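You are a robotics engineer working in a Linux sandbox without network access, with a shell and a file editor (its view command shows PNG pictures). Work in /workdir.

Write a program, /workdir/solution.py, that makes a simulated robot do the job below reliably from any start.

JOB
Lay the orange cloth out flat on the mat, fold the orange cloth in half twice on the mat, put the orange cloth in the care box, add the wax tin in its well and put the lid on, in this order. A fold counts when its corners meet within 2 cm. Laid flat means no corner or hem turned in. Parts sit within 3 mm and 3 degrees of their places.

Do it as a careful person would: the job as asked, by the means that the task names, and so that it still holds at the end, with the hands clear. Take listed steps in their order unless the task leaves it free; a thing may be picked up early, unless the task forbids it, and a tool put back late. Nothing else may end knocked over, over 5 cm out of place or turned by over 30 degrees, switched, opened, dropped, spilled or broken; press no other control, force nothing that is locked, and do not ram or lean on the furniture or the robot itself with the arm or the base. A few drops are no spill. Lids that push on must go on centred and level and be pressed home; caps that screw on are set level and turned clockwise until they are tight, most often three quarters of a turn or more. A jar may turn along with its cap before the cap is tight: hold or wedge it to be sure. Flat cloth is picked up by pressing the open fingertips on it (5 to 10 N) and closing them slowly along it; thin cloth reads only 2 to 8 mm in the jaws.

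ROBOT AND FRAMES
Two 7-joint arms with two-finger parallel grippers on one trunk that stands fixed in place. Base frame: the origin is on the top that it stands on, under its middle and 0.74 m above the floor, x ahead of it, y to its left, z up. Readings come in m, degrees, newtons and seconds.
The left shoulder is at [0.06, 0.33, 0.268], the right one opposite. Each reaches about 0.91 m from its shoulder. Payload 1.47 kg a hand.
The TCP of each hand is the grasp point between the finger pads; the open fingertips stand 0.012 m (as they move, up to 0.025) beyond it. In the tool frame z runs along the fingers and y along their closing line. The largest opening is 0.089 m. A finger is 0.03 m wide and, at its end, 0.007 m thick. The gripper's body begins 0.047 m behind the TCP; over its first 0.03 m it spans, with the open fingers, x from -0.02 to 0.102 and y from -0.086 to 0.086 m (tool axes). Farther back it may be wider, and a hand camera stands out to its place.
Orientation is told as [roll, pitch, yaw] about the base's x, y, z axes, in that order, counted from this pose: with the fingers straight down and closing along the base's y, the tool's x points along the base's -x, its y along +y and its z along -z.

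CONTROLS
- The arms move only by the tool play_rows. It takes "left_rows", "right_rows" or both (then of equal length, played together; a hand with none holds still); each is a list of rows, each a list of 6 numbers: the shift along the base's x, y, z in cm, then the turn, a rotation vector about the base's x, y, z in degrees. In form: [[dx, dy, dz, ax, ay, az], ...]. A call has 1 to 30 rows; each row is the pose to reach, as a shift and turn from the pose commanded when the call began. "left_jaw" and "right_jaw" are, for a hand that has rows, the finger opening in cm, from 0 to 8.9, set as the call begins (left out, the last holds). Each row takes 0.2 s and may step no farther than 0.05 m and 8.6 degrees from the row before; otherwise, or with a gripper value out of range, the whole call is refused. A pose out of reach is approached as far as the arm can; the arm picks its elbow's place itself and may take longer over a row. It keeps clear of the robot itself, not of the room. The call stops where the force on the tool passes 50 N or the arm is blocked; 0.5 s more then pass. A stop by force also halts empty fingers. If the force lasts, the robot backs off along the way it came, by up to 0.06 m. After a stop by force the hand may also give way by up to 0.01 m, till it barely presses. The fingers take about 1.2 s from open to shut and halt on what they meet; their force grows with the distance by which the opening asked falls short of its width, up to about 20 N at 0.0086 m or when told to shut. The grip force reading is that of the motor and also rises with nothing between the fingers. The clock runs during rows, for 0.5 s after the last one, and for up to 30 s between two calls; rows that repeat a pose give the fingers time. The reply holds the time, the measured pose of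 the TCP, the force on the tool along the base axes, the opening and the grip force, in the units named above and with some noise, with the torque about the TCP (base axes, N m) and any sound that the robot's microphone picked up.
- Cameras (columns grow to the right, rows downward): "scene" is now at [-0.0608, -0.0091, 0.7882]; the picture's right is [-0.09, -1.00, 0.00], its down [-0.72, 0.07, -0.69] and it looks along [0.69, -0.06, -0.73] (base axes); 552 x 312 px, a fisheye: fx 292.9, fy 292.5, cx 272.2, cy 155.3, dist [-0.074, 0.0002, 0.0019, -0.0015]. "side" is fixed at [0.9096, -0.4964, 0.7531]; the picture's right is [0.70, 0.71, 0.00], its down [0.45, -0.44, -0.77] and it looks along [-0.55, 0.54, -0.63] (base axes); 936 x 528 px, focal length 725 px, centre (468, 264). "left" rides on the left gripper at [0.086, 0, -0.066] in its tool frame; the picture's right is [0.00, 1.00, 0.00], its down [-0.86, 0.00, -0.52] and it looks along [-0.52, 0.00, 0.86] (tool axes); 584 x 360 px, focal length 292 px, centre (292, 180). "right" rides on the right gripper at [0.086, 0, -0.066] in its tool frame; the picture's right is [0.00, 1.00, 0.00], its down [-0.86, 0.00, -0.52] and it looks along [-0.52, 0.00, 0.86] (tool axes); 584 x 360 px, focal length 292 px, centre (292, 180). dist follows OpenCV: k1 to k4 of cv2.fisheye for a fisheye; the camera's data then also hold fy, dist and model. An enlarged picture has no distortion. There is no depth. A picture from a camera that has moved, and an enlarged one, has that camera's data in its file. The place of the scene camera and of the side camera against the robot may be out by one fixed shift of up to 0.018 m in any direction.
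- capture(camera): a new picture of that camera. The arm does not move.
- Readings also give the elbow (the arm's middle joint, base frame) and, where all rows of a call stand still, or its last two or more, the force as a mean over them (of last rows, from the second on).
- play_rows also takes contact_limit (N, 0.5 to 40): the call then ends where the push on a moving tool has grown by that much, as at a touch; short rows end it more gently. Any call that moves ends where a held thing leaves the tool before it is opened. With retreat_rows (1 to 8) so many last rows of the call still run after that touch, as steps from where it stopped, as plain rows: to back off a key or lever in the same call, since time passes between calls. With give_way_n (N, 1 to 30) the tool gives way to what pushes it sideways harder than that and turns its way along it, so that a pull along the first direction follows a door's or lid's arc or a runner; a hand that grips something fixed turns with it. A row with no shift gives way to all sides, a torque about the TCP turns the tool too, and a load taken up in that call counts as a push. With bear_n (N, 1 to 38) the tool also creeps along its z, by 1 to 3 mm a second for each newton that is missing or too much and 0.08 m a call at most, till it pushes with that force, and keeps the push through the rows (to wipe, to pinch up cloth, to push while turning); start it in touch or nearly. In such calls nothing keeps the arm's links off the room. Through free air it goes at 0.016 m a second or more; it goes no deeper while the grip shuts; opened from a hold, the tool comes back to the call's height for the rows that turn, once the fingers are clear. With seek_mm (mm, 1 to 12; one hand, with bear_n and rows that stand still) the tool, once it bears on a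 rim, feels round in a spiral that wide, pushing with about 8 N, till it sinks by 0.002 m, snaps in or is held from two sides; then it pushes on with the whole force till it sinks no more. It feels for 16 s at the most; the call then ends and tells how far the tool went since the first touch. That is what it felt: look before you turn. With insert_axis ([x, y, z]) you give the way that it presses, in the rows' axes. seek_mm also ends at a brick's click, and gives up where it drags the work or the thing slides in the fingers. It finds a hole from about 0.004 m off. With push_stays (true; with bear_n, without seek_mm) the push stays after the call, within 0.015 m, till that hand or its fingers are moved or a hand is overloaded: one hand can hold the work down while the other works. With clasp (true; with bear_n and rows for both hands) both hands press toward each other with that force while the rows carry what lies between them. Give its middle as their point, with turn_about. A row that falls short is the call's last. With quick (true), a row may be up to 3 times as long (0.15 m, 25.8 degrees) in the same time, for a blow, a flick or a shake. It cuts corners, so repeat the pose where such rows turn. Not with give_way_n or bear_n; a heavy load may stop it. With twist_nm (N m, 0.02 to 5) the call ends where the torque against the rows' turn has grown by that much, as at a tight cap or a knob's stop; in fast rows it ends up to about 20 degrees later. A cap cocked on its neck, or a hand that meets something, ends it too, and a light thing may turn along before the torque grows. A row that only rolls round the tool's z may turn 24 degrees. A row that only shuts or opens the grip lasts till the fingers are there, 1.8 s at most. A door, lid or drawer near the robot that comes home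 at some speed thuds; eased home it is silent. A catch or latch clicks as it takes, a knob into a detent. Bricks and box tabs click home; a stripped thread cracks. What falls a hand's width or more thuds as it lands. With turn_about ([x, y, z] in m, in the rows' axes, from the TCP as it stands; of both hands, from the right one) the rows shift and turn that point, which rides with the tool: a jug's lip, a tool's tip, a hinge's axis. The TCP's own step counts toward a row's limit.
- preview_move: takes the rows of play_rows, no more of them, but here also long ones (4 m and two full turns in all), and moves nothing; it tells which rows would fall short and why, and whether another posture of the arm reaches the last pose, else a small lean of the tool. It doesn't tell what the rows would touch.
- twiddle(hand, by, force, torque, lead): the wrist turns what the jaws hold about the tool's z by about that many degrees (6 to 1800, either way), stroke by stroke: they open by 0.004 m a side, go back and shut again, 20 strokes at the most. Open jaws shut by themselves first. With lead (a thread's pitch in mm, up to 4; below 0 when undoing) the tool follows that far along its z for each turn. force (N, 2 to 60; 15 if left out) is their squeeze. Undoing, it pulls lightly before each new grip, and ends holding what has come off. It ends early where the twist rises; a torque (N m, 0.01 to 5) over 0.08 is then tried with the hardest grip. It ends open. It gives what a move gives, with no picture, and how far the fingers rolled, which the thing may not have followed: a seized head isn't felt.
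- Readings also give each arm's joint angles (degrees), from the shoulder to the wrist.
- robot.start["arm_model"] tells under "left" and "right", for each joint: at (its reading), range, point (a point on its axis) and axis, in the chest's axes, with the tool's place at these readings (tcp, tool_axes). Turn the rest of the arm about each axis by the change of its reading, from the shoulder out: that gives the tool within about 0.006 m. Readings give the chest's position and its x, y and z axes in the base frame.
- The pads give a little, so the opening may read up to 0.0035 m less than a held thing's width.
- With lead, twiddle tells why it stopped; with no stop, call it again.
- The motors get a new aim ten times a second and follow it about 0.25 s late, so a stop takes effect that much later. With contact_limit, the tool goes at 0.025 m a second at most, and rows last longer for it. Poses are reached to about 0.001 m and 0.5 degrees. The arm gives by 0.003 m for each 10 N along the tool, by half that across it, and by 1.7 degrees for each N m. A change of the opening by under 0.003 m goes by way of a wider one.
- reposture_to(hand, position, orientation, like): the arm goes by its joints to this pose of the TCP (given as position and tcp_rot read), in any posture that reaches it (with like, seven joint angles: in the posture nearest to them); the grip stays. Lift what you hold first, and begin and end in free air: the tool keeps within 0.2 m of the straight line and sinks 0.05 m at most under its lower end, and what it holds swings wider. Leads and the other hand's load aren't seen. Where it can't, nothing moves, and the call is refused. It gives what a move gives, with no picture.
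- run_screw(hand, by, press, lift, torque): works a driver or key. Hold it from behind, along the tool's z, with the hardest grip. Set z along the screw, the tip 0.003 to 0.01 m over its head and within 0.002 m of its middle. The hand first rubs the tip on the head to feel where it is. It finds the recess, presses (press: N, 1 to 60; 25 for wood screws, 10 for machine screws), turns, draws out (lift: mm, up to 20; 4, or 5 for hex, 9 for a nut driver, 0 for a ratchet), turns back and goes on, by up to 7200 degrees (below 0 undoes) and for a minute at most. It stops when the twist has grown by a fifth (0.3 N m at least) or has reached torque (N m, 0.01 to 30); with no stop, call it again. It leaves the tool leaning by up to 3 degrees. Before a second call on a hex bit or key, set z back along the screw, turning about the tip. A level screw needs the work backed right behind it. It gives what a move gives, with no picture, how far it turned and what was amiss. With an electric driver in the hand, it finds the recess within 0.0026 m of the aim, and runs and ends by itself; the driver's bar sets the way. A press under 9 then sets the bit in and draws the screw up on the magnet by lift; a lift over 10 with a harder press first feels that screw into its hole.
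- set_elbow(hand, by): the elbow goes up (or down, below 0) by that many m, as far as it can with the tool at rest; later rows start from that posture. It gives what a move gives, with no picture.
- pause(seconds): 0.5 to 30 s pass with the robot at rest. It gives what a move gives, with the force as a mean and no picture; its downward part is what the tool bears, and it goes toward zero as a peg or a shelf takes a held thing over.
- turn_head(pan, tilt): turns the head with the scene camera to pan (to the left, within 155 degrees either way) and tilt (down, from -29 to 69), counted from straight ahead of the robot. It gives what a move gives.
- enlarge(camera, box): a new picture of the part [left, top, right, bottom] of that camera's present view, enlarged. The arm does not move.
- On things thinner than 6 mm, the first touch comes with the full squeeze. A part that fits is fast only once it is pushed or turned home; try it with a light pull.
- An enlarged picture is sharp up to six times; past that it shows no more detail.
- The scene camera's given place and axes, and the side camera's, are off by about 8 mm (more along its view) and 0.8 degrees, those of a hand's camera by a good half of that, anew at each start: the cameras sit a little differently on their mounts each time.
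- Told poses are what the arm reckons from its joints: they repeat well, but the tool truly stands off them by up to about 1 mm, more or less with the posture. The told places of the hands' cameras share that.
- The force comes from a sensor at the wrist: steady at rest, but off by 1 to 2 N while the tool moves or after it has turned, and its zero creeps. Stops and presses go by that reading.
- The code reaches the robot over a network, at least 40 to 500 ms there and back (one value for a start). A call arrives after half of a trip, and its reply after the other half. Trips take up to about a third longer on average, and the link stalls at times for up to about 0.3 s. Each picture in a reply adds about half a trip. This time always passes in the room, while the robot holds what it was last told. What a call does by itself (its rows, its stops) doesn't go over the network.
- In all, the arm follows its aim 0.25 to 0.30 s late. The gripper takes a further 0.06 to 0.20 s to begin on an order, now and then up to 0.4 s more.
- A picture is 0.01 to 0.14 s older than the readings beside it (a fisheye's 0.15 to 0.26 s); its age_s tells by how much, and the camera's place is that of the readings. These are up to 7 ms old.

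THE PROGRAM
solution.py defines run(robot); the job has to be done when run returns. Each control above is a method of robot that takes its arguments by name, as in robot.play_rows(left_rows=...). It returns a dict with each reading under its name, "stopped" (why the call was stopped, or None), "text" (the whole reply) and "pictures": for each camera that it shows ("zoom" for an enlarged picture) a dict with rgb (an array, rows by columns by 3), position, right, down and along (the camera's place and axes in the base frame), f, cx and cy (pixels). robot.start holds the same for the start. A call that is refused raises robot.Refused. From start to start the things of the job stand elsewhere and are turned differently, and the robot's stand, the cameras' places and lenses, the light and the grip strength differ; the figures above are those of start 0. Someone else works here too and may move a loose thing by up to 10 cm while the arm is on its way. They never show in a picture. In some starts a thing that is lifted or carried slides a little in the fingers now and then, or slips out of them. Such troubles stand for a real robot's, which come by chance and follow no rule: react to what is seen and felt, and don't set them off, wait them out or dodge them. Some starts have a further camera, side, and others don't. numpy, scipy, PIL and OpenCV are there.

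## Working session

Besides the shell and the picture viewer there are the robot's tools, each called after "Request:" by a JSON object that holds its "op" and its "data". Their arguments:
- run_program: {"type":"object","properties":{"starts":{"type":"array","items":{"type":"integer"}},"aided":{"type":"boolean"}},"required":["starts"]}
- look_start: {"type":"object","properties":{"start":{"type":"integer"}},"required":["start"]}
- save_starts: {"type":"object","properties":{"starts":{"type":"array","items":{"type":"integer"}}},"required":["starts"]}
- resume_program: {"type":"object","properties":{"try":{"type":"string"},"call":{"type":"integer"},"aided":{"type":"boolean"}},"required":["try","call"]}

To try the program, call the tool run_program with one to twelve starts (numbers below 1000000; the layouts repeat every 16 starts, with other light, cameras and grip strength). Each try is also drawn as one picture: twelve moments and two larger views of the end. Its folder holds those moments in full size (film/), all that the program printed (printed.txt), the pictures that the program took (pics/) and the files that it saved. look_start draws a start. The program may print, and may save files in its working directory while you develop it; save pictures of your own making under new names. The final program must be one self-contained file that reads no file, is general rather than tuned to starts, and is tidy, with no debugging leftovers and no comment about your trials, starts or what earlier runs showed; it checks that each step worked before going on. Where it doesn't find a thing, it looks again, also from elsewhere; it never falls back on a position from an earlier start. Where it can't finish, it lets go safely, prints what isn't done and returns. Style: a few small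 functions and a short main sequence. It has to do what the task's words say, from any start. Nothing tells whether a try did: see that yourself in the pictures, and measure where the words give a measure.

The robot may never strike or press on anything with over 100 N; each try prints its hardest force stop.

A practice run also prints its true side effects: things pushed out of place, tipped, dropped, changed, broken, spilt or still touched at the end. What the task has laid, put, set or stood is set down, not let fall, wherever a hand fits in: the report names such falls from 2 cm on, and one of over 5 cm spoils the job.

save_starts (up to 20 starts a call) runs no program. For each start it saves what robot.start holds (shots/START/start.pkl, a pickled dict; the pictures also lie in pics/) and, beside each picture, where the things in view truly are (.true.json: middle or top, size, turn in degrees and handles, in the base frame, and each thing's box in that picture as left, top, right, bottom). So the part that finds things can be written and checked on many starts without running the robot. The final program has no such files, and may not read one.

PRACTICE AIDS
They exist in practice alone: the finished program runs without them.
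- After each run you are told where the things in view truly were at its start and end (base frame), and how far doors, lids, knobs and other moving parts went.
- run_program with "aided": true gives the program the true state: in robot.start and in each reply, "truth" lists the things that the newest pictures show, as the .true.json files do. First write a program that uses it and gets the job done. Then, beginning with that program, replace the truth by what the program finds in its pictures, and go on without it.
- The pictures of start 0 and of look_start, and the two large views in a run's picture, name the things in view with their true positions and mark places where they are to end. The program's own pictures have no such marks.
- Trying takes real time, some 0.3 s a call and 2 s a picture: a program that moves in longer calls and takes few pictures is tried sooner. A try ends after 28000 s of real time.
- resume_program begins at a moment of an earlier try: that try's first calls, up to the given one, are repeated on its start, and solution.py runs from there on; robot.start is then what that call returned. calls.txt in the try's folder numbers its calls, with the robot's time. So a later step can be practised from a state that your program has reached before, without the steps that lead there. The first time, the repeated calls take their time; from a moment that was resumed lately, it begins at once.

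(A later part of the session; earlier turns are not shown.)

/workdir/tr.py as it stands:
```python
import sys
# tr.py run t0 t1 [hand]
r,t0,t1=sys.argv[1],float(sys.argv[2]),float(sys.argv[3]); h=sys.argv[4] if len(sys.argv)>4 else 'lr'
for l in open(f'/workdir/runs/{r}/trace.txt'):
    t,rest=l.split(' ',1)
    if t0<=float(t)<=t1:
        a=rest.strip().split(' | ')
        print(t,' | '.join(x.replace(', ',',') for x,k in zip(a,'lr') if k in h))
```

View /workdir/tmp/m.png

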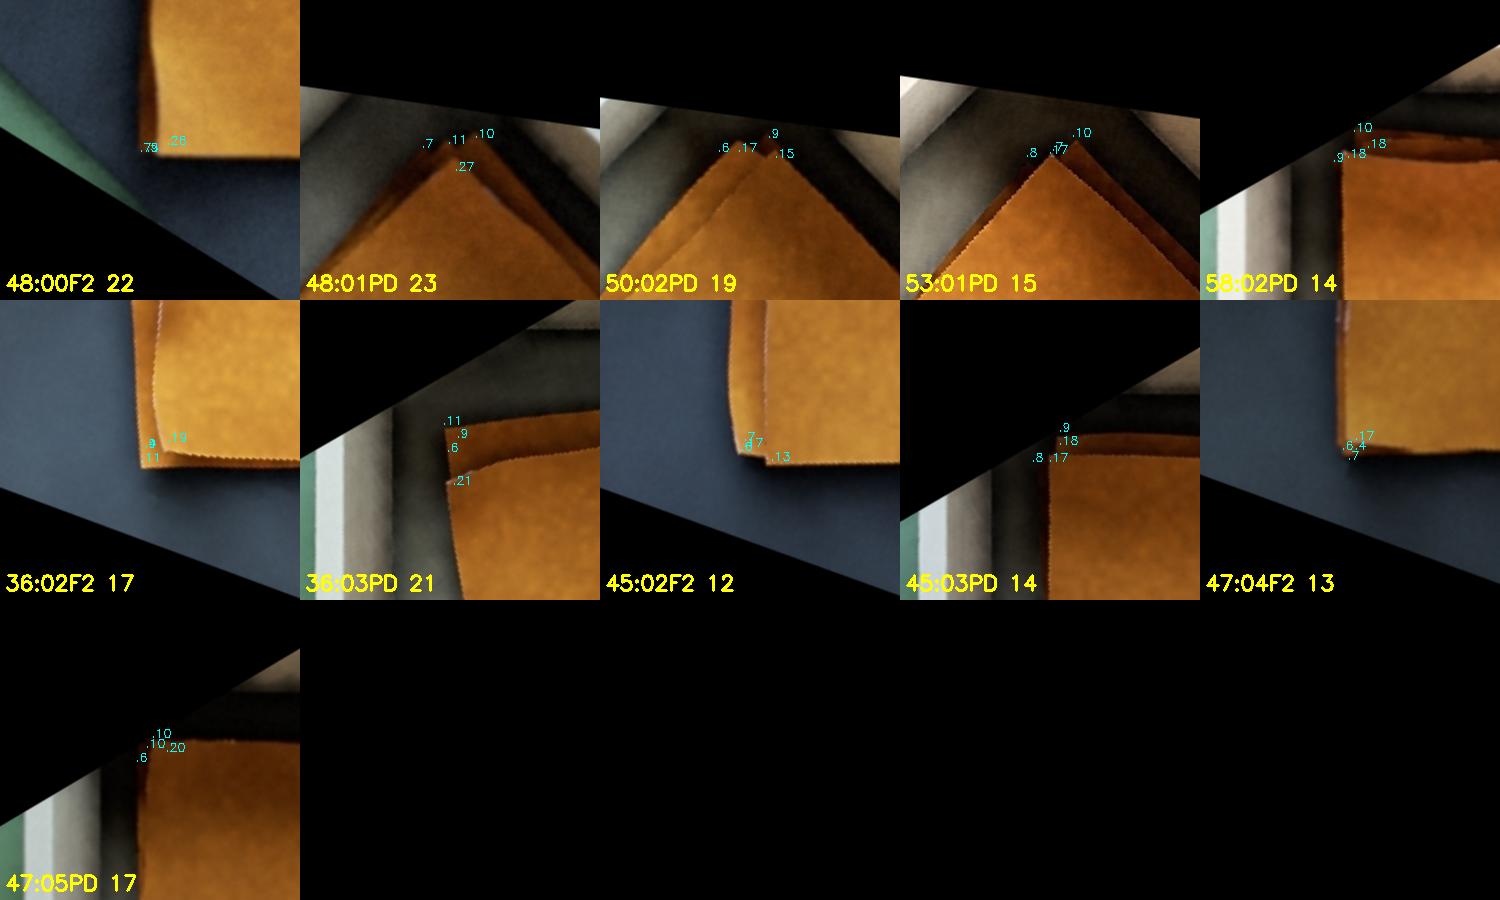

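```bash
cd /workdir; grep -h -A0 "scooped \[ " runs/065*/log.txt | cut -c1-90; for s in 52 57 58 59 60; do echo == $s; grep -B4 -A3 "limit at 50 N" runs/065_start$s/log.txt | grep -v "own\|quad\|changed by" | cut -c1-170 | head -14; done; python3 tr.py 065_start58 925 945 l | cut -c1-150
```

```text
   scooped [ 0.3676 -0.0334  0.0105] F[-0.2, -1.0, 0.5] o=0.0059 t 307.2 # 134
--
   scooped [ 0.3705 -0.0312  0.0109] F[0.2, -1.0, 1.2] o=0.0059 t 455.0 # 194
--
   scooped [ 0.3673 -0.0345  0.0103] F[-0.1, -0.5, -0.1] o=0.0068 t 373.0 # 157
--
   scooped [ 0.3712 -0.0337  0.0106] F[0.6, -0.7, 0.4] o=0.0057 t 367.8 # 161
--
   scooped [ 0.368 -0.033  0.011] F[0.0, -0.2, -0.1] o=0.0096 t 303.9 # 135
--
   scooped [ 0.3676 -0.0391  0.0113] F[0.1, -0.4, -0.3] o=0.0064 t 287.9 # 132
--
   scooped [ 0.3729 -0.0122  0.0058] F[1.5, -0.6, 2.9] o=0.0065 t 570.1 # 248
--
   scooped [ 0.3752 -0.0216  0.0094] F[0.2, -0.4, 0.4] o=0.0124 t 1012.5 # 446
--
   scooped [ 0.3658 -0.0372  0.0107] F[0.0, 0.1, 0.1] o=0.0091 t 450.9 # 205
== 52
   STOP #169 417.1 stopped in row 3 (left hand): the held thing left the tool; the commanded pose is now the measured one
#10 call 174 t 427 FLAT share 1.020
   STOP #179 440.4 stopped in row 1 (left hand): the force on the tool passed its limit at 50 N (the readings are from after the stop); the commanded
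   pinch [0.3212 0.2864 0.0048] F[-0.8, 0.1, 2.6] o=0.0027 [0.3252 0.0243 0.0049] F[-0.2, -0.1, 1.1] o=0.0030 t 441.9 # 180
   hang [0.2306 0.2751 0.1702] F[0.1, -0.6, 0.0] o=0.0027 [0.2301 0.0037 0.1697] F[-0.2, 0.4, 0.2] o=0.0030 t 446.0 # 182
--
   STOP #322 769.3 stopped in row 3 (right hand): the held thing left the tool; the commanded pose is now the measured one
#18 call 326 t 778 FLAT share 1.027
   STOP #331 791.0 stopped in row 1 (left hand): the force on the tool passed its limit at 50 N (the readings are from after the stop); the commanded
   pinch [0.318  0.2901 0.0049] F[-0.9, -0.2, 1.6] o=0.0030 [0.3234 0.0262 0.0047] F[-0.3, -2.5, 3.4] o=0.0027 t 793.3 # 332
   hang [0.2306 0.2746 0.1696] F[-0.1, -0.2, -0.7] o=0.0030 [0.2297 0.0036 0.1694] F[0.1, 0.0, 0.1] o=0.0027 t 797.5 # 334
== 57
   STOP #108 239.5 stopped in row 3 (left hand): the held thing left the tool; the commanded pose is now the measured one
#5 call 112 t 248 FLAT share 1.003
   STOP #117 260.4 stopped in row 1 (left hand): the force on the tool passed its limit at 50 N (the readings are from after the stop); the commanded
   pinch [0.3155 0.291  0.0044] F[-0.9, -0.1, 3.7] o=0.0023 [0.3202 0.0303 0.0044] F[0.2, -0.2, 0.8] o=0.0031 t 261.8 # 118
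   hang [0.2305 0.2757 0.1699] F[0.4, -0.6, 0.1] o=0.0023 [0.2306 0.0062 0.1698] F[0.0, 0.7, 0.1] o=0.0031 t 266.8 # 120
--
   STOP #361 770.9 stopped in row 3 (right hand): the held thing left the tool; the commanded pose is now the measured one
#18 call 365 t 780 FLAT share 1.005
   STOP #370 793.0 stopped in row 1 (left hand): the force on the tool passed its limit at 50 N (the readings are from after the stop); the commanded
   pinch [0.3151 0.2923 0.0046] F[0.1, 0.4, 2.4] o=0.0023 [0.3188 0.0322 0.0042] F[-0.6, -0.4, 2.6] o=0.0029 t 795.3 # 371
   hang [0.2302 0.2758 0.1697] F[-0.1, -0.6, 0.1] o=0.0023 [0.23   0.0064 0.1696] F[-0.2, 0.5, -0.2] o=0.0029 t 799.4 # 373
--
   gaps shifted [[300, -6, 8], [302, 289, 7], [301, 288, 4], [301, -10, 7]] [295, 294, 4, 3, 299, 298] 0.52 0.011
   variant (2.5, 0.005, 1.2)
== 58
   pinch [ 0.3169 -0.1865  0.0032] F[1.2, 0.6, 8.2] o=0.0059 t 93.8 # 37
#1 call 47 t 123 diagonal 1.4 share 0.356
   STOP #53 140.2 stopped in row 1 (left hand): the force on the tool passed its limit at 50 N (the readings are from after the stop); the commanded
   pinch [0.3205 0.3143 0.0028] F[-0.2, 0.1, 0.1] o=0.0040 [0.3371 0.0642 0.0047] F[0.7, 0.8, 1.1] o=0.0029 t 141.9 # 54
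   span 0.247 0.297
--
#7 call 140 t 384 hem 0.7 share 0.687
   STOP #145 398.7 stopped in row 1 (left hand): the force on the tool passed its limit at 50 N (the readings are from after the stop); the commanded
   pinch [0.3202 0.2672 0.0046] F[-0.8, 0.2, 1.4] o=0.0029 [0.3445 0.0127 0.0047] F[-0.3, 0.0, 0.7] o=0.0029 t 400.7 # 146
   span 0.252 0.261
--
   STOP #345 913.0 stopped in row 3 (left hand): the held thing left the tool; the commanded pose is now the measured one
#19 call 349 t 923 FLAT share 1.008
   STOP #354 938.5 stopped in row 1 (left hand): the force on the tool passed its limit at 50 N (the readings are from after the stop); the commanded
== 59
#11 call 203 t 540 side 2.4 share 0.491
   STOP #209 557.7 stopped in row 3 (left hand): the force on the tool passed its limit at 50 N (the readings are from after the stop); the commanded
   pinch [0.3483 0.2474 0.0045] F[-0.1, -0.2, 3.0] o=0.0023 [0.3609 0.0746 0.006 ] F[-0.5, 0.0, 1.8] o=0.0124 t 559.5 # 210
   span 0.169 0.180
--
#13 call 237 t 632 hem 0.9 share 0.672
   STOP #242 647.4 stopped in row 1 (left hand): the force on the tool passed its limit at 50 N (the readings are from after the stop); the commanded
   pinch [0.3243 0.2571 0.0048] F[0.1, -0.3, 2.8] o=0.0029 [0.3521 0.0229 0.0047] F[0.0, 0.4, 0.2] o=0.0036 t 649.6 # 243
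   span 0.232 0.244
--
   STOP #298 802.0 stopped in row 3 (left hand): the held thing left the tool; the commanded pose is now the measured one
#18 call 302 t 812 FLAT share 1.009
   STOP #308 830.6 stopped in row 1 (left hand): the force on the tool passed its limit at 50 N (the readings are from after the stop); the commanded
   pinch [0.3166 0.2898 0.0048] F[-0.2, -0.3, 0.9] o=0.0023 [0.32   0.0301 0.0044] F[0.3, -2.6, 3.1] o=0.0029 t 833.2 # 309
== 60
   pinch [0.4324 0.2456 0.0045] F[-4.6, -3.6, 9.0] o=0.0037 t 206.7 # 87
#4 call 96 t 230 diagonal 0.6 share 0.289
   STOP #102 241.7 stopped in row 1 (left hand): the force on the tool passed its limit at 50 N (the readings are from after the stop); the commanded
   pinch [0.3482 0.2612 0.003 ] F[1.3, 0.9, 1.6] o=0.0031 [ 0.372  -0.0812  0.0027] F[-0.4, -1.0, 0.4] o=0.0031 t 243.1 # 103
   span 0.339 0.365
   taut [0.2106 0.2452 0.3103] F[0.3, -1.1, -0.3] o=0.0031 [ 0.2108 -0.1246  0.3109] F[0.0, 1.4, -0.2] o=0.0031 t 247.4 # 105
--
#10 call 189 t 448 hem 0.1 share 0.797
   STOP #195 463.8 stopped in row 1 (left hand): the force on the tool passed its limit at 50 N (the readings are from after the stop); the commanded
   pinch [0.271  0.1856 0.0048] F[-0.1, 0.0, 4.0] o=0.0031 [ 0.2495 -0.0514  0.0046] F[-0.4, -0.7, 4.5] o=0.0028 t 465.2 # 196
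   span 0.234 0.258
--
#21 call 387 t 885 hem 0.6 share 0.828
   STOP #392 898.7 stopped in row 1 (left hand): the force on the tool passed its limit at 50 N (the readings are from after the stop); the commanded
929.4 [0.3177,0.2849,0.1164] [0.4,-0.1,-89.6] F[0.4,0.0,-0.1] o0.0599 q[4.8,-33.7,5.8,166.9,4.4,46.4,97.0]
931.0 [0.3174,0.2854,0.0655] [0.0,0.2,-89.6] F[0.5,-0.2,0.1] o0.0599 q[4.2,-22.9,7.0,170.0,4.6,32.9,97.2]
933.6 [0.3175,0.286,0.0281] [-0.3,0.1,-89.3] F[-0.2,0.0,0.2] o0.0599 q[3.4,-12.3,7.6,170.8,4.3,21.9,97.5]
935.0 [0.3186,0.2855,0.025] [-0.4,0.1,-89.4] F[-3.8,0.6,13.0] o0.0619 q[3.2,-11.1,7.7,170.5,4.0,21.1,97.7]
938.5 [0.3177,0.2858,0.0304] [-0.3,0.0,-89.4] F[0.2,-0.4,1.2] o0.0029 q[3.5,-13.0,7.5,170.7,4.6,22.5,97.2]
941.1 [0.3184,0.2853,0.0293] [-0.2,0.1,-89.4] F[-1.2,3.4,5.7] o0.0029 q[3.4,-12.6,7.7,170.7,4.3,22.1,97.6]
944.1 [0.2305,0.2706,0.194] [0.1,0.1,-90.0] F[-0.2,0.5,-0.3] o0.0029 q[9.1,-66.8,8.5,167.7,7.8,78.9,101.0]
```

```bash
cd /workdir; cat dbg.py; python3 dbg.py 065 190 "dbg_*" 57 59 60 2>&1 | tail -3
```

```text
import sys,cv2,glob,os,numpy as np
# usage: dbg.py runprefix size [pattern] [starts]
pre=sys.argv[1]; S=int(sys.argv[2]); pat=sys.argv[3] if len(sys.argv)>3 else 'dbg_*.png'
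ds=sorted(glob.glob(f'/workdir/runs/{pre}_start*'),key=lambda d:int(d.split('start')[-1]))
if len(sys.argv)>4: ds=[d for d in ds if d.split('start')[-1] in sys.argv[4].split(',')]
rows=[]
for d in ds:
    ims=[cv2.resize(cv2.imread(f),(S,S),interpolation=cv2.INTER_AREA) for p in pat.split(',') for f in sorted(glob.glob(d+'/'+p))]
    if ims: cv2.putText(ims[0],d.split('start')[-1],(3,18),0,.6,(0,255,255),2); rows.append(ims)
per=max(1,1950//S); lines=[[]]
for r in rows:
    if lines[-1] and len(lines[-1])+len(r)>per: lines.append([])
    for im in r:
        if len(lines[-1])==per: lines.append([])
        lines[-1].append(im)
n=max(len(l) for l in lines)
cv2.imwrite('/workdir/tmp/m.png',np.vstack([np.hstack(l+[np.zeros((S,S,3),np.uint8)]*(n-len(l))) for l in lines]))
```

```bash
cd /workdir; python3 dbg.py 065 190 "dbg_*" 57,59,60
```

```text
(no output)
```

View /workdir/tmp/m.png

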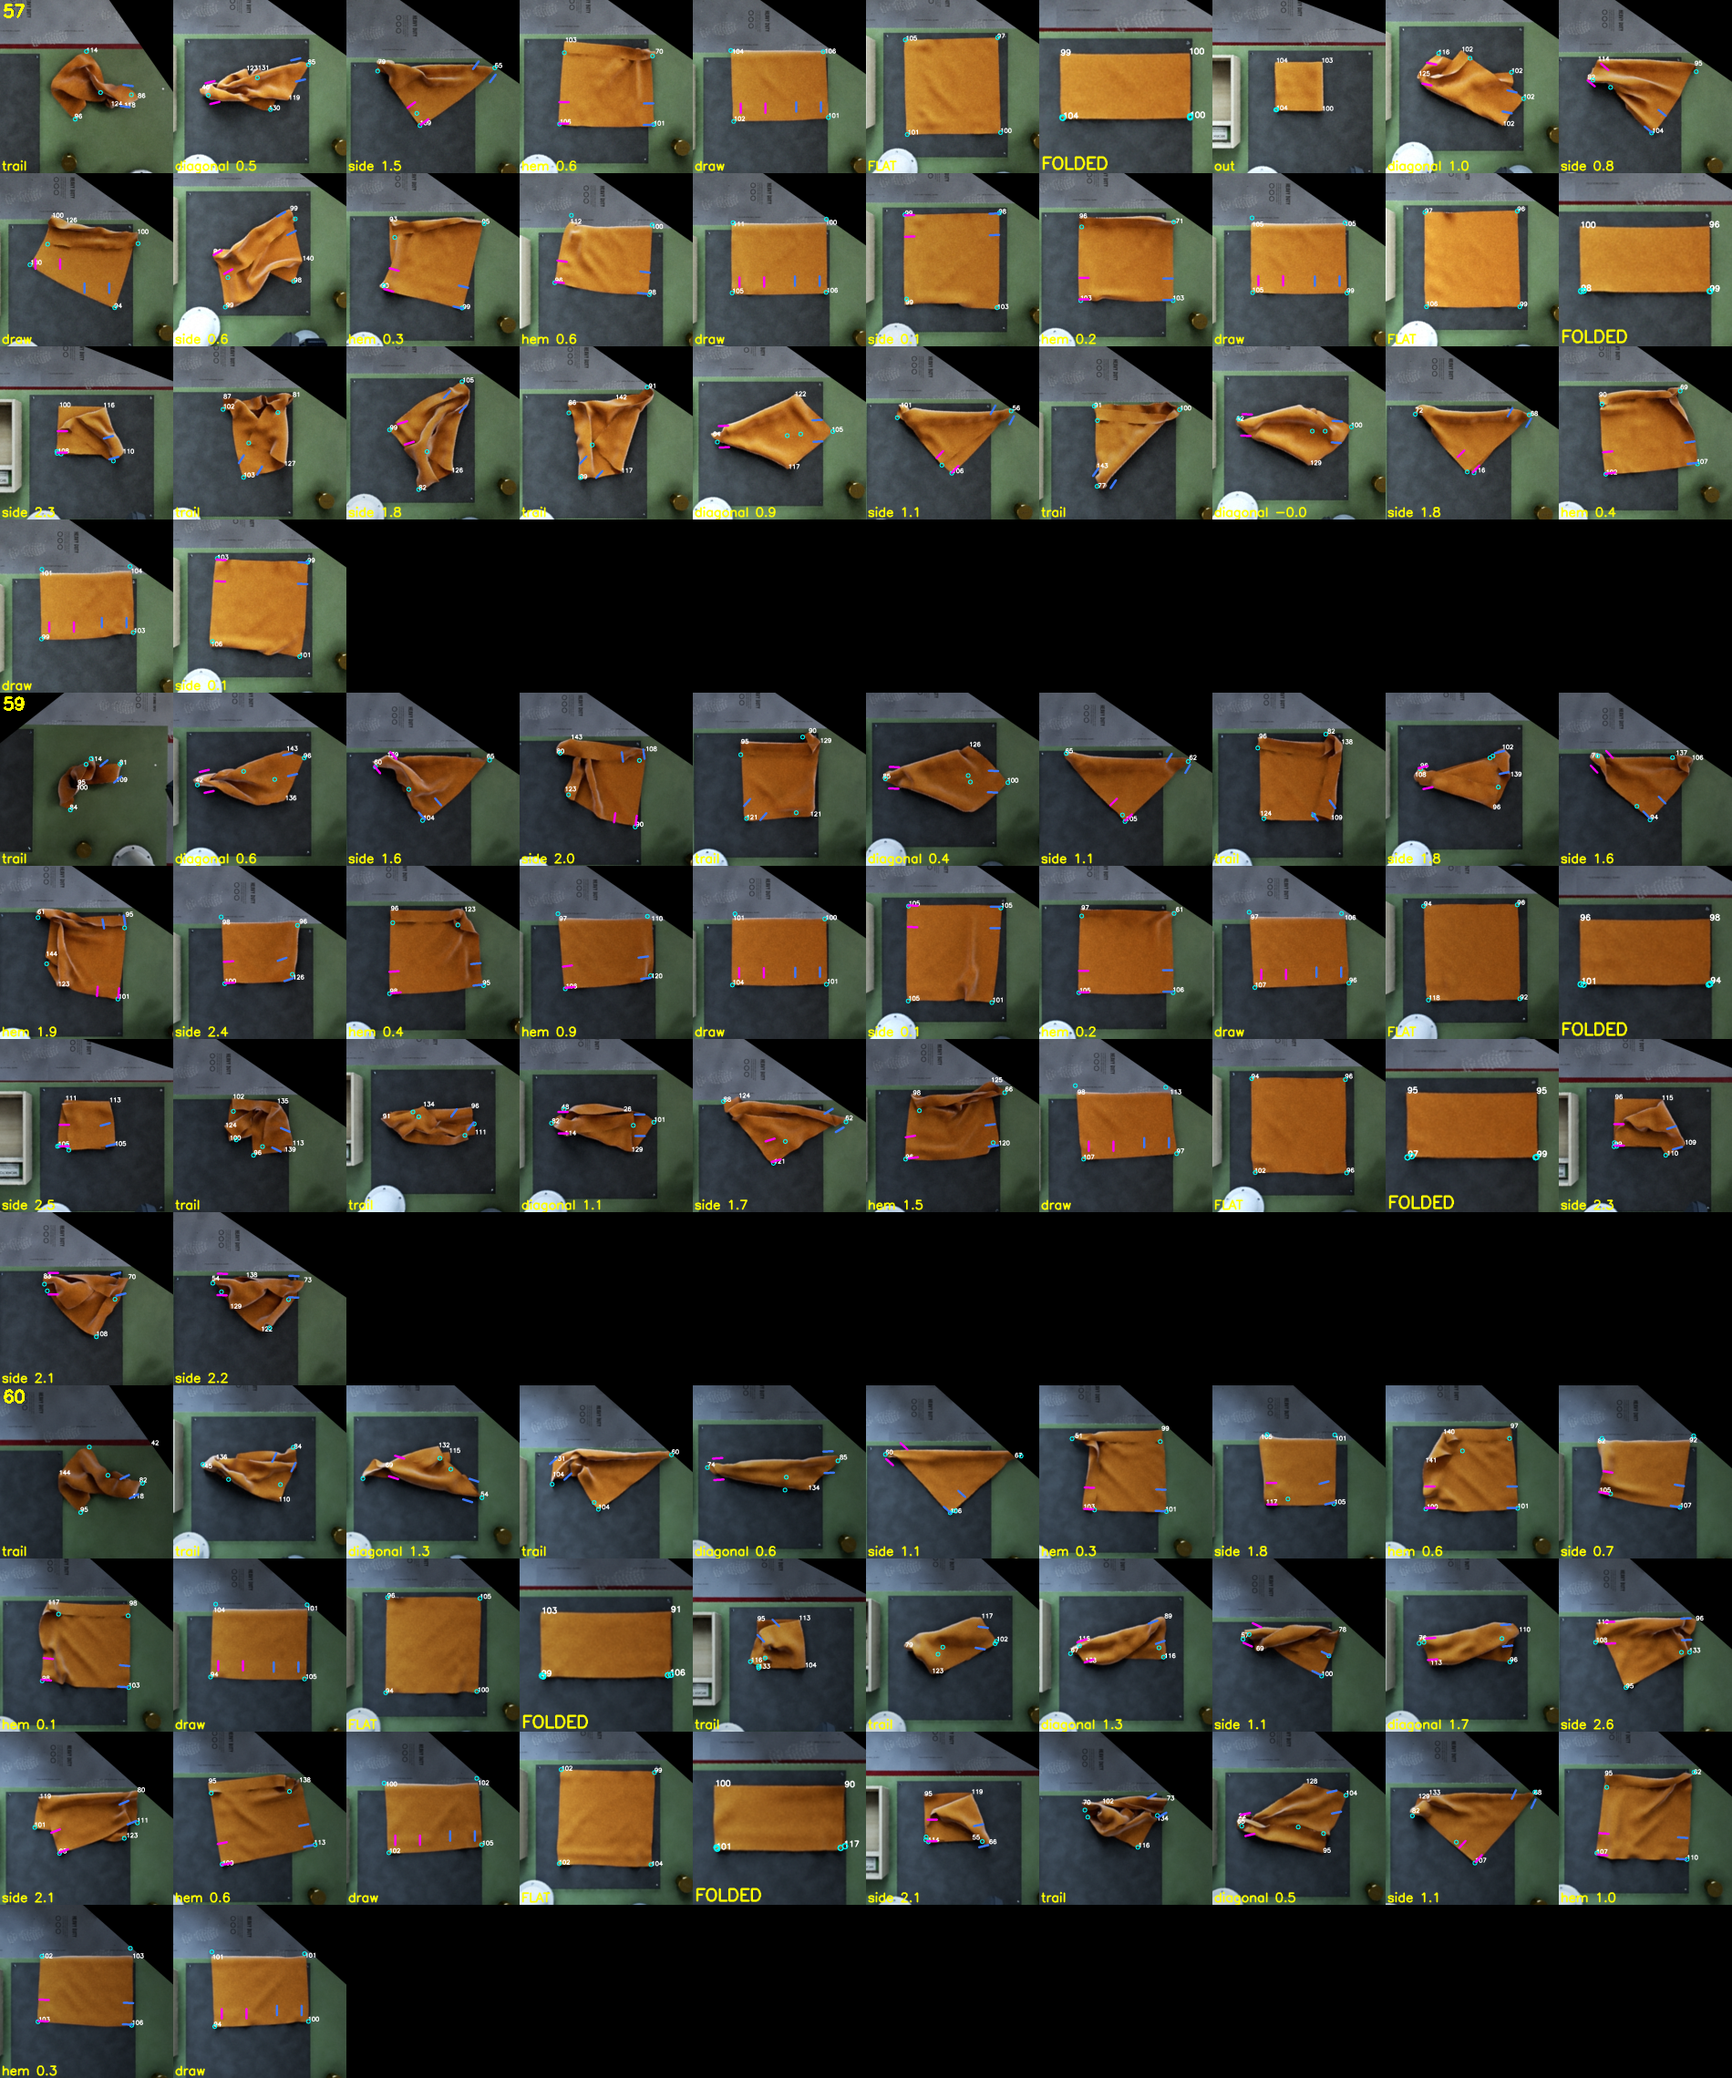

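```bash
cd /workdir; wc -l fin/*.py; cat src/q.py; cat mkd.sh; cat fin/a_head.py fin/b_vision.py
```

```text
   71 fin/a_head.py
  216 fin/b_vision.py
  208 fin/c_motion.py
  129 fin/d_find.py
  382 fin/e_cloth.py
  143 fin/e_fold.py
  222 fin/f_parts.py
   53 fin/g_main.py
   83 fin/z_debug.py
 1507 total
MOVES=30
Q=dict(end=.1,stop=.025,aside=.012,stroke=.008,pre=.009,pside=0,pin=.054,roll=4.5,prise=.003,plead=1.0,pend=.028,pz=.02)
PEEK=False
import os
VARIANTS=[(2.5,.003,1.0),(2.5,.005,1.2),(4.,.005,1.0)]; VARIANT=[os.urandom(1)[0]]
./mk.sh fin/a_head.py fin/b_vision.py fin/c_motion.py fin/d_find.py fin/e_cloth.py fin/e_fold.py fin/f_parts.py fin/g_main.py fin/z_debug.py src/q.py "$@"
"""Lay the cloth flat, fold it twice, pack it and the wax tin into the care box, put the lid on."""
from collections import namedtuple
from contextlib import suppress
from itertools import chain, permutations, product

import cv2
import numpy as np
from scipy.ndimage import gaussian_filter1d, minimum_filter1d
from scipy.optimize import least_squares
from scipy.spatial.transform import Rotation

HANDS = ('left', 'right')
SHOULDER = {'left': np.array([.06, .33]), 'right': np.array([.06, -.33])}
SHOULDER_Z = .268
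FINGERS_DOWN = np.diag([-1., 1., -1.])
CAMERA_IN_TOOL = np.array([.086, 0., -.066])
UP, LEVEL = np.array([0., 0., 1.]), np.eye(3)


class Trouble(Exception):
    """A step that could not be done."""


# ---------------------------------------------------------------- geometry

def wrap(degrees):
    return (degrees + 180) % 360 - 180


def way(degrees):
    """Unit vector in the table's plane."""
    return np.array([np.cos(np.radians(degrees)), np.sin(np.radians(degrees))])


def heading(v):
    return np.degrees(np.arctan2(v[1], v[0]))


def norm(v):
    return np.linalg.norm(v, axis=-1)


def unit(v):
    return v / norm(v)[..., None]


def cross(a, b):
    return a[..., 0] * b[..., 1] - a[..., 1] * b[..., 0]


def at(xy, z):
    """Points of the table's plane, raised to a height."""
    xy = np.asarray(xy, float)[..., :2]
    return np.concatenate([xy, np.broadcast_to(z, xy.shape[:-1])[..., None]], -1)


def turn(rotvec):
    return Rotation.from_rotvec(rotvec).as_matrix()


def leaning(degrees, toward):
    """The turn that swings hanging fingers toward a heading."""
    return turn(np.radians(degrees) * at(way(toward - 90), 0))


def hand_down(facing, lean=0, toward=None):
    """Tool axes with the fingers down and the camera's side facing a heading."""
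    upright = turn(np.radians(facing + 180) * UP) @ FINGERS_DOWN
    return leaning(lean, facing if toward is None else toward) @ upright


# ---------------------------------------------------------------- pictures

# Colours as log(red/green), log(blue/green) against the table's own colour: middle and spread.
TINTS = {'table': ((0., 0.), (.11, .15)), 'mat': ((.15, .38), (.12, .15)),
         'wood': ((.32, .11), (.13, .17)), 'brass': ((.5, -.9), (.22, .55))}


def chroma(rgb):
    smooth = cv2.GaussianBlur(rgb.astype(np.float32), (0, 0), .8) + 2
    return np.log(smooth[..., [0, 2]] / smooth[..., [1]])


def sample(image, uv):
    uv = np.asarray(uv, np.float32) - .5
    return cv2.remap(image, uv[..., 0], uv[..., 1], cv2.INTER_LINEAR)


class Camera:
    """What is learnt about a hand camera: the error of its mount and its colour cast."""

    def __init__(self):
        self.mount = np.zeros(6)
        self.greens = []

    def balance(self, rgb):
        tint = chroma(rgb).reshape(-1, 2)
        green = tint[(tint < -.12).all(1)]
        if len(green) > .1 * len(tint) and len(self.greens) < 5:
            self.greens.append(np.median(green, 0))
        return np.median(self.greens, 0) if self.greens else np.array([-.3, -.23])


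class View:
    """One picture of a hand camera."""

    def __init__(self, picture, camera):
        self.rgb, self.camera = picture['rgb'], camera
        self.focal, self.middle = picture['f'], np.array([picture['cx'], picture['cy']])
        self.told_place = np.array(picture['position'])
        self.told_axes = np.array([picture[k] for k in ('right', 'down', 'along')])
        self.tint = chroma(self.rgb) - camera.balance(self.rgb).astype(np.float32)
        rows, columns = np.indices(self.rgb.shape[:2])
        across, down = (columns - self.middle[0]) / self.focal, (rows - self.middle[1]) / self.focal
        self.clear = ((down < .15) | (abs(across) < .33)).astype(np.float32)

    def place(self):
        return self.told_place + self.camera.mount[3:] @ self.told_axes

    def axes(self):
        return turn(self.camera.mount[:3]) @ self.told_axes

    def project(self, points):
        local = (points - self.place()) @ self.axes().T
        return self.middle + self.focal * local[..., :2] / np.maximum(local[..., 2:], 1e-3)

    def like(self, colour):
        """How much each pixel looks like that colour, from 0 to 1."""
        middle, spread = TINTS[colour]
        return np.exp(-(((self.tint - middle) / spread) ** 2).sum(-1) ** 2).astype(np.float32)


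class Map:
    """A square grid on a level plane; columns run along x, rows along y."""

    def __init__(self, middle, half, cell, z):
        self.origin, self.cell = np.asarray(middle, float) - half, cell
        self.size = int(2 * half / cell)
        self.points = at(self.xy(np.dstack(np.indices((self.size, self.size))[::-1])), z)

    def xy(self, pixel):
        return self.origin + np.asarray(pixel) * self.cell

    def pixel(self, xy):
        return (np.asarray(xy)[..., :2] - self.origin) / self.cell

    def draw(self, view, image):
        return sample(image, view.project(self.points))

    def blend(self, views, colour, unseen):
        total, weight = .01 * unseen, .01
        for view in views:
            steep = ((view.place()[2] / norm(self.points - view.place())) ** 8).astype(np.float32)
            seen = self.draw(view, view.clear) * steep
            total, weight = total + seen * self.draw(view, view.like(colour)), weight + seen
        return total / weight


class Thing:
    """A rigid thing with an upright outline. Its pose is x, y, a turn in degrees, a rise and a tilt."""

    def __init__(self, name, colour, size, foot, top, pattern, round=False, rises=()):
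        self.name, self.colour, self.foot, self.top = name, colour, foot, top
        self.half, self.pattern, self.round, self.rises = np.array(size) / 2, pattern, round, rises
        self.pose, self.yaws = np.zeros(6), [0] if round else range(0, 360, 3)

    @property
    def xy(self):
        return self.pose[:2].copy()

    @property
    def yaw(self):
        return self.pose[2]

    def axes(self):
        return np.array([way(self.yaw), way(self.yaw + 90)])

    def point(self, local):
        return self.xy + np.asarray(local) @ self.axes()

    def tilt(self):
        return turn(at(self.pose[4:], 0))

    def solid(self, local, z):
        """Points of the thing in space, from their place in its own axes and their height over its foot."""
        return at(self.xy, self.pose[3]) + at(np.asarray(local) @ self.axes(), z) @ self.tilt().T

    def local(self, xy):
        return (np.asarray(xy)[..., :2] - self.xy) @ self.axes().T

    def distance(self, xy):
        """How far a point lies outside the thing."""
        return norm(np.maximum(abs(self.local(xy)) - self.half, 0))

    def outline(self):
        """Points round the outline and their outward directions, in the thing's own axes."""
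        if self.round:
            outward = way(np.arange(0, 360, 6)).T
            return outward * self.half, outward
        outward = np.repeat(way(np.arange(0, 360, 90)).T, 20, 0)
        along = np.tile(np.linspace(-.92, .92, 20), 4)[:, None] * outward[:, ::-1]
        return (outward + along) * self.half, outward


def locate(thing, views, middle, half, avoid=(), rise=0):
    """Sets the thing roughly where its pattern of colours fits best; returns the fit, up to 1."""
    grid = Map(middle, half, .005, thing.top + rise)
    layers = {part[0]: grid.blend(views, part[0], .3) for part in thing.pattern}
    free = np.ones((grid.size, grid.size), bool)
    for place in avoid:
        free &= norm(grid.points[..., :2] - place) > .05
    reach = int((norm(thing.half) + .03) / grid.cell)
    offsets = (np.dstack(np.indices((2 * reach + 1,) * 2)[::-1]) - reach) * grid.cell
    best = -1
    for yaw in thing.yaws:
        local, score = offsets @ np.array([way(yaw), way(yaw + 90)]).T, free
        for colour, wanted, inside in thing.pattern:
            kernel = inside(local[..., 0], local[..., 1]).astype(np.float32)
            share = cv2.filter2D(layers[colour], -1, kernel / kernel.sum(), borderType=cv2.BORDER_CONSTANT)
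            score = score * (share if wanted else 1 - share)
        if score.max() > best:
            best = score.max()
            thing.pose = np.r_[grid.xy(np.unravel_index(score.argmax(), score.shape)[::-1]), yaw, rise, 0, 0]
    return max(best, 0) ** (1 / len(thing.pattern))


def edges(thing, view, reach):
    """Finds the thing's silhouette within reach pixels of where it is expected."""
    local, outward = thing.outline()
    z = np.where(((thing.local(view.place()) - local) * outward).sum(1) > 0, thing.foot, thing.top)
    uv = view.project(thing.solid(local, z))
    along = unit(view.project(thing.solid(local + .001 * outward[:, ::-1] * [-1, 1], z)) - uv + 1e-9)
    normal = along[:, ::-1] * [-1, 1]
    steps = np.arange(-reach - 2.5, reach + 2.6, .5)
    lines = uv[:, None] + steps[:, None] * normal[:, None]
    colour, like = sample(view.rgb.astype(np.float32), lines), sample(np.minimum(4 * view.like(thing.colour), 1), lines)
    change = norm(colour[:, 7:-3] - colour[:, 3:-7])
    score = change * np.clip(like[:, :-10] - like[:, 10:], 0, 1)
    peak = abs(steps[5:-5] - steps[5:-5][score.argmax(1)][:, None]) <= 1.5
    weight = peak * change ** 4 + 1e-9
    found = uv + normal * ((weight * steps[5:-5]).sum(1) / weight.sum(1))[:, None]
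    good = (score.max(1) > 8) & (sample(view.clear, lines).min(1) > .9)
    return local[good], z[good], found[good], normal[good]


def refine(thing, views, calibrate=False):
    """Fits the thing, and on request the camera's mount, to the edges seen; returns the share that fits."""
    camera = views[0].camera
    scale = np.r_[.01, .01, 3., np.array([.01, .05, .05]) * bool(thing.rises), [.008 * calibrate] * 6]
    for reach in (12, 6, 3, 2):
        hits, start = [(view, *edges(thing, view, reach)) for view in views], np.r_[thing.pose, camera.mount]

        def misses(step):
            thing.pose, camera.mount = np.split(start + step * scale, 2)
            return np.concatenate([((view.project(thing.solid(local, z)) - found) * normal).sum(1)
                                   for view, local, z, found, normal in hits] + [.3 * step])

        left = misses(least_squares(misses, np.zeros(12), loss='cauchy', f_scale=reach / 5).x)[:-12]
    return (abs(left) < 1.4).sum() / len(thing.outline()[0])


def patch(x0, x1, y0, y1):
    return lambda x, y: (x > x0) & (x < x1) & (y > y0) & (y < y1)


def band(half_x, half_y, width):
    return lambda x, y: abs(np.maximum(abs(x) - half_x, abs(y) - half_y) - width / 2) < width / 2


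def make_things():
    mat = Thing('mat', 'mat', (.39, .39), 0, .003, [
        ('mat', True, patch(-.19, .19, -.19, .19)),
        ('table', True, band(.195, .195, .015)), ('table', False, band(.17, .17, .02))])
    box = Thing('care box', 'wood', (.211, .262), 0, .056, [
        ('wood', True, band(.095, .121, .01)), ('wood', True, patch(-.105, .105, .121, .131)),
        ('mat', False, patch(-.1, .1, -.125, .06)), ('wood', False, patch(-.085, .055, .075, .115)),
        ('table', False, patch(-.1, .1, -.125, .06)), ('table', False, patch(-.095, .095, .07, .13)),
        ('wood', False, band(.11, .135, .02))])
    lid = Thing('lid', 'wood', (.211, .262), .005, .013, [
        ('wood', True, patch(-.085, .085, -.11, .11)), ('wood', True, band(.085, .11, .02)),
        ('wood', False, band(.107, .133, .015))], rises=(.03, .055))
    tin = Thing('wax tin', 'brass', (.046, .046), .032, .032, [
        ('brass', True, lambda x, y: np.hypot(x, y) < .021),
        ('brass', False, lambda x, y: abs(np.hypot(x, y) - .04) < .008)], round=True)
    return mat, box, lid, tin
```

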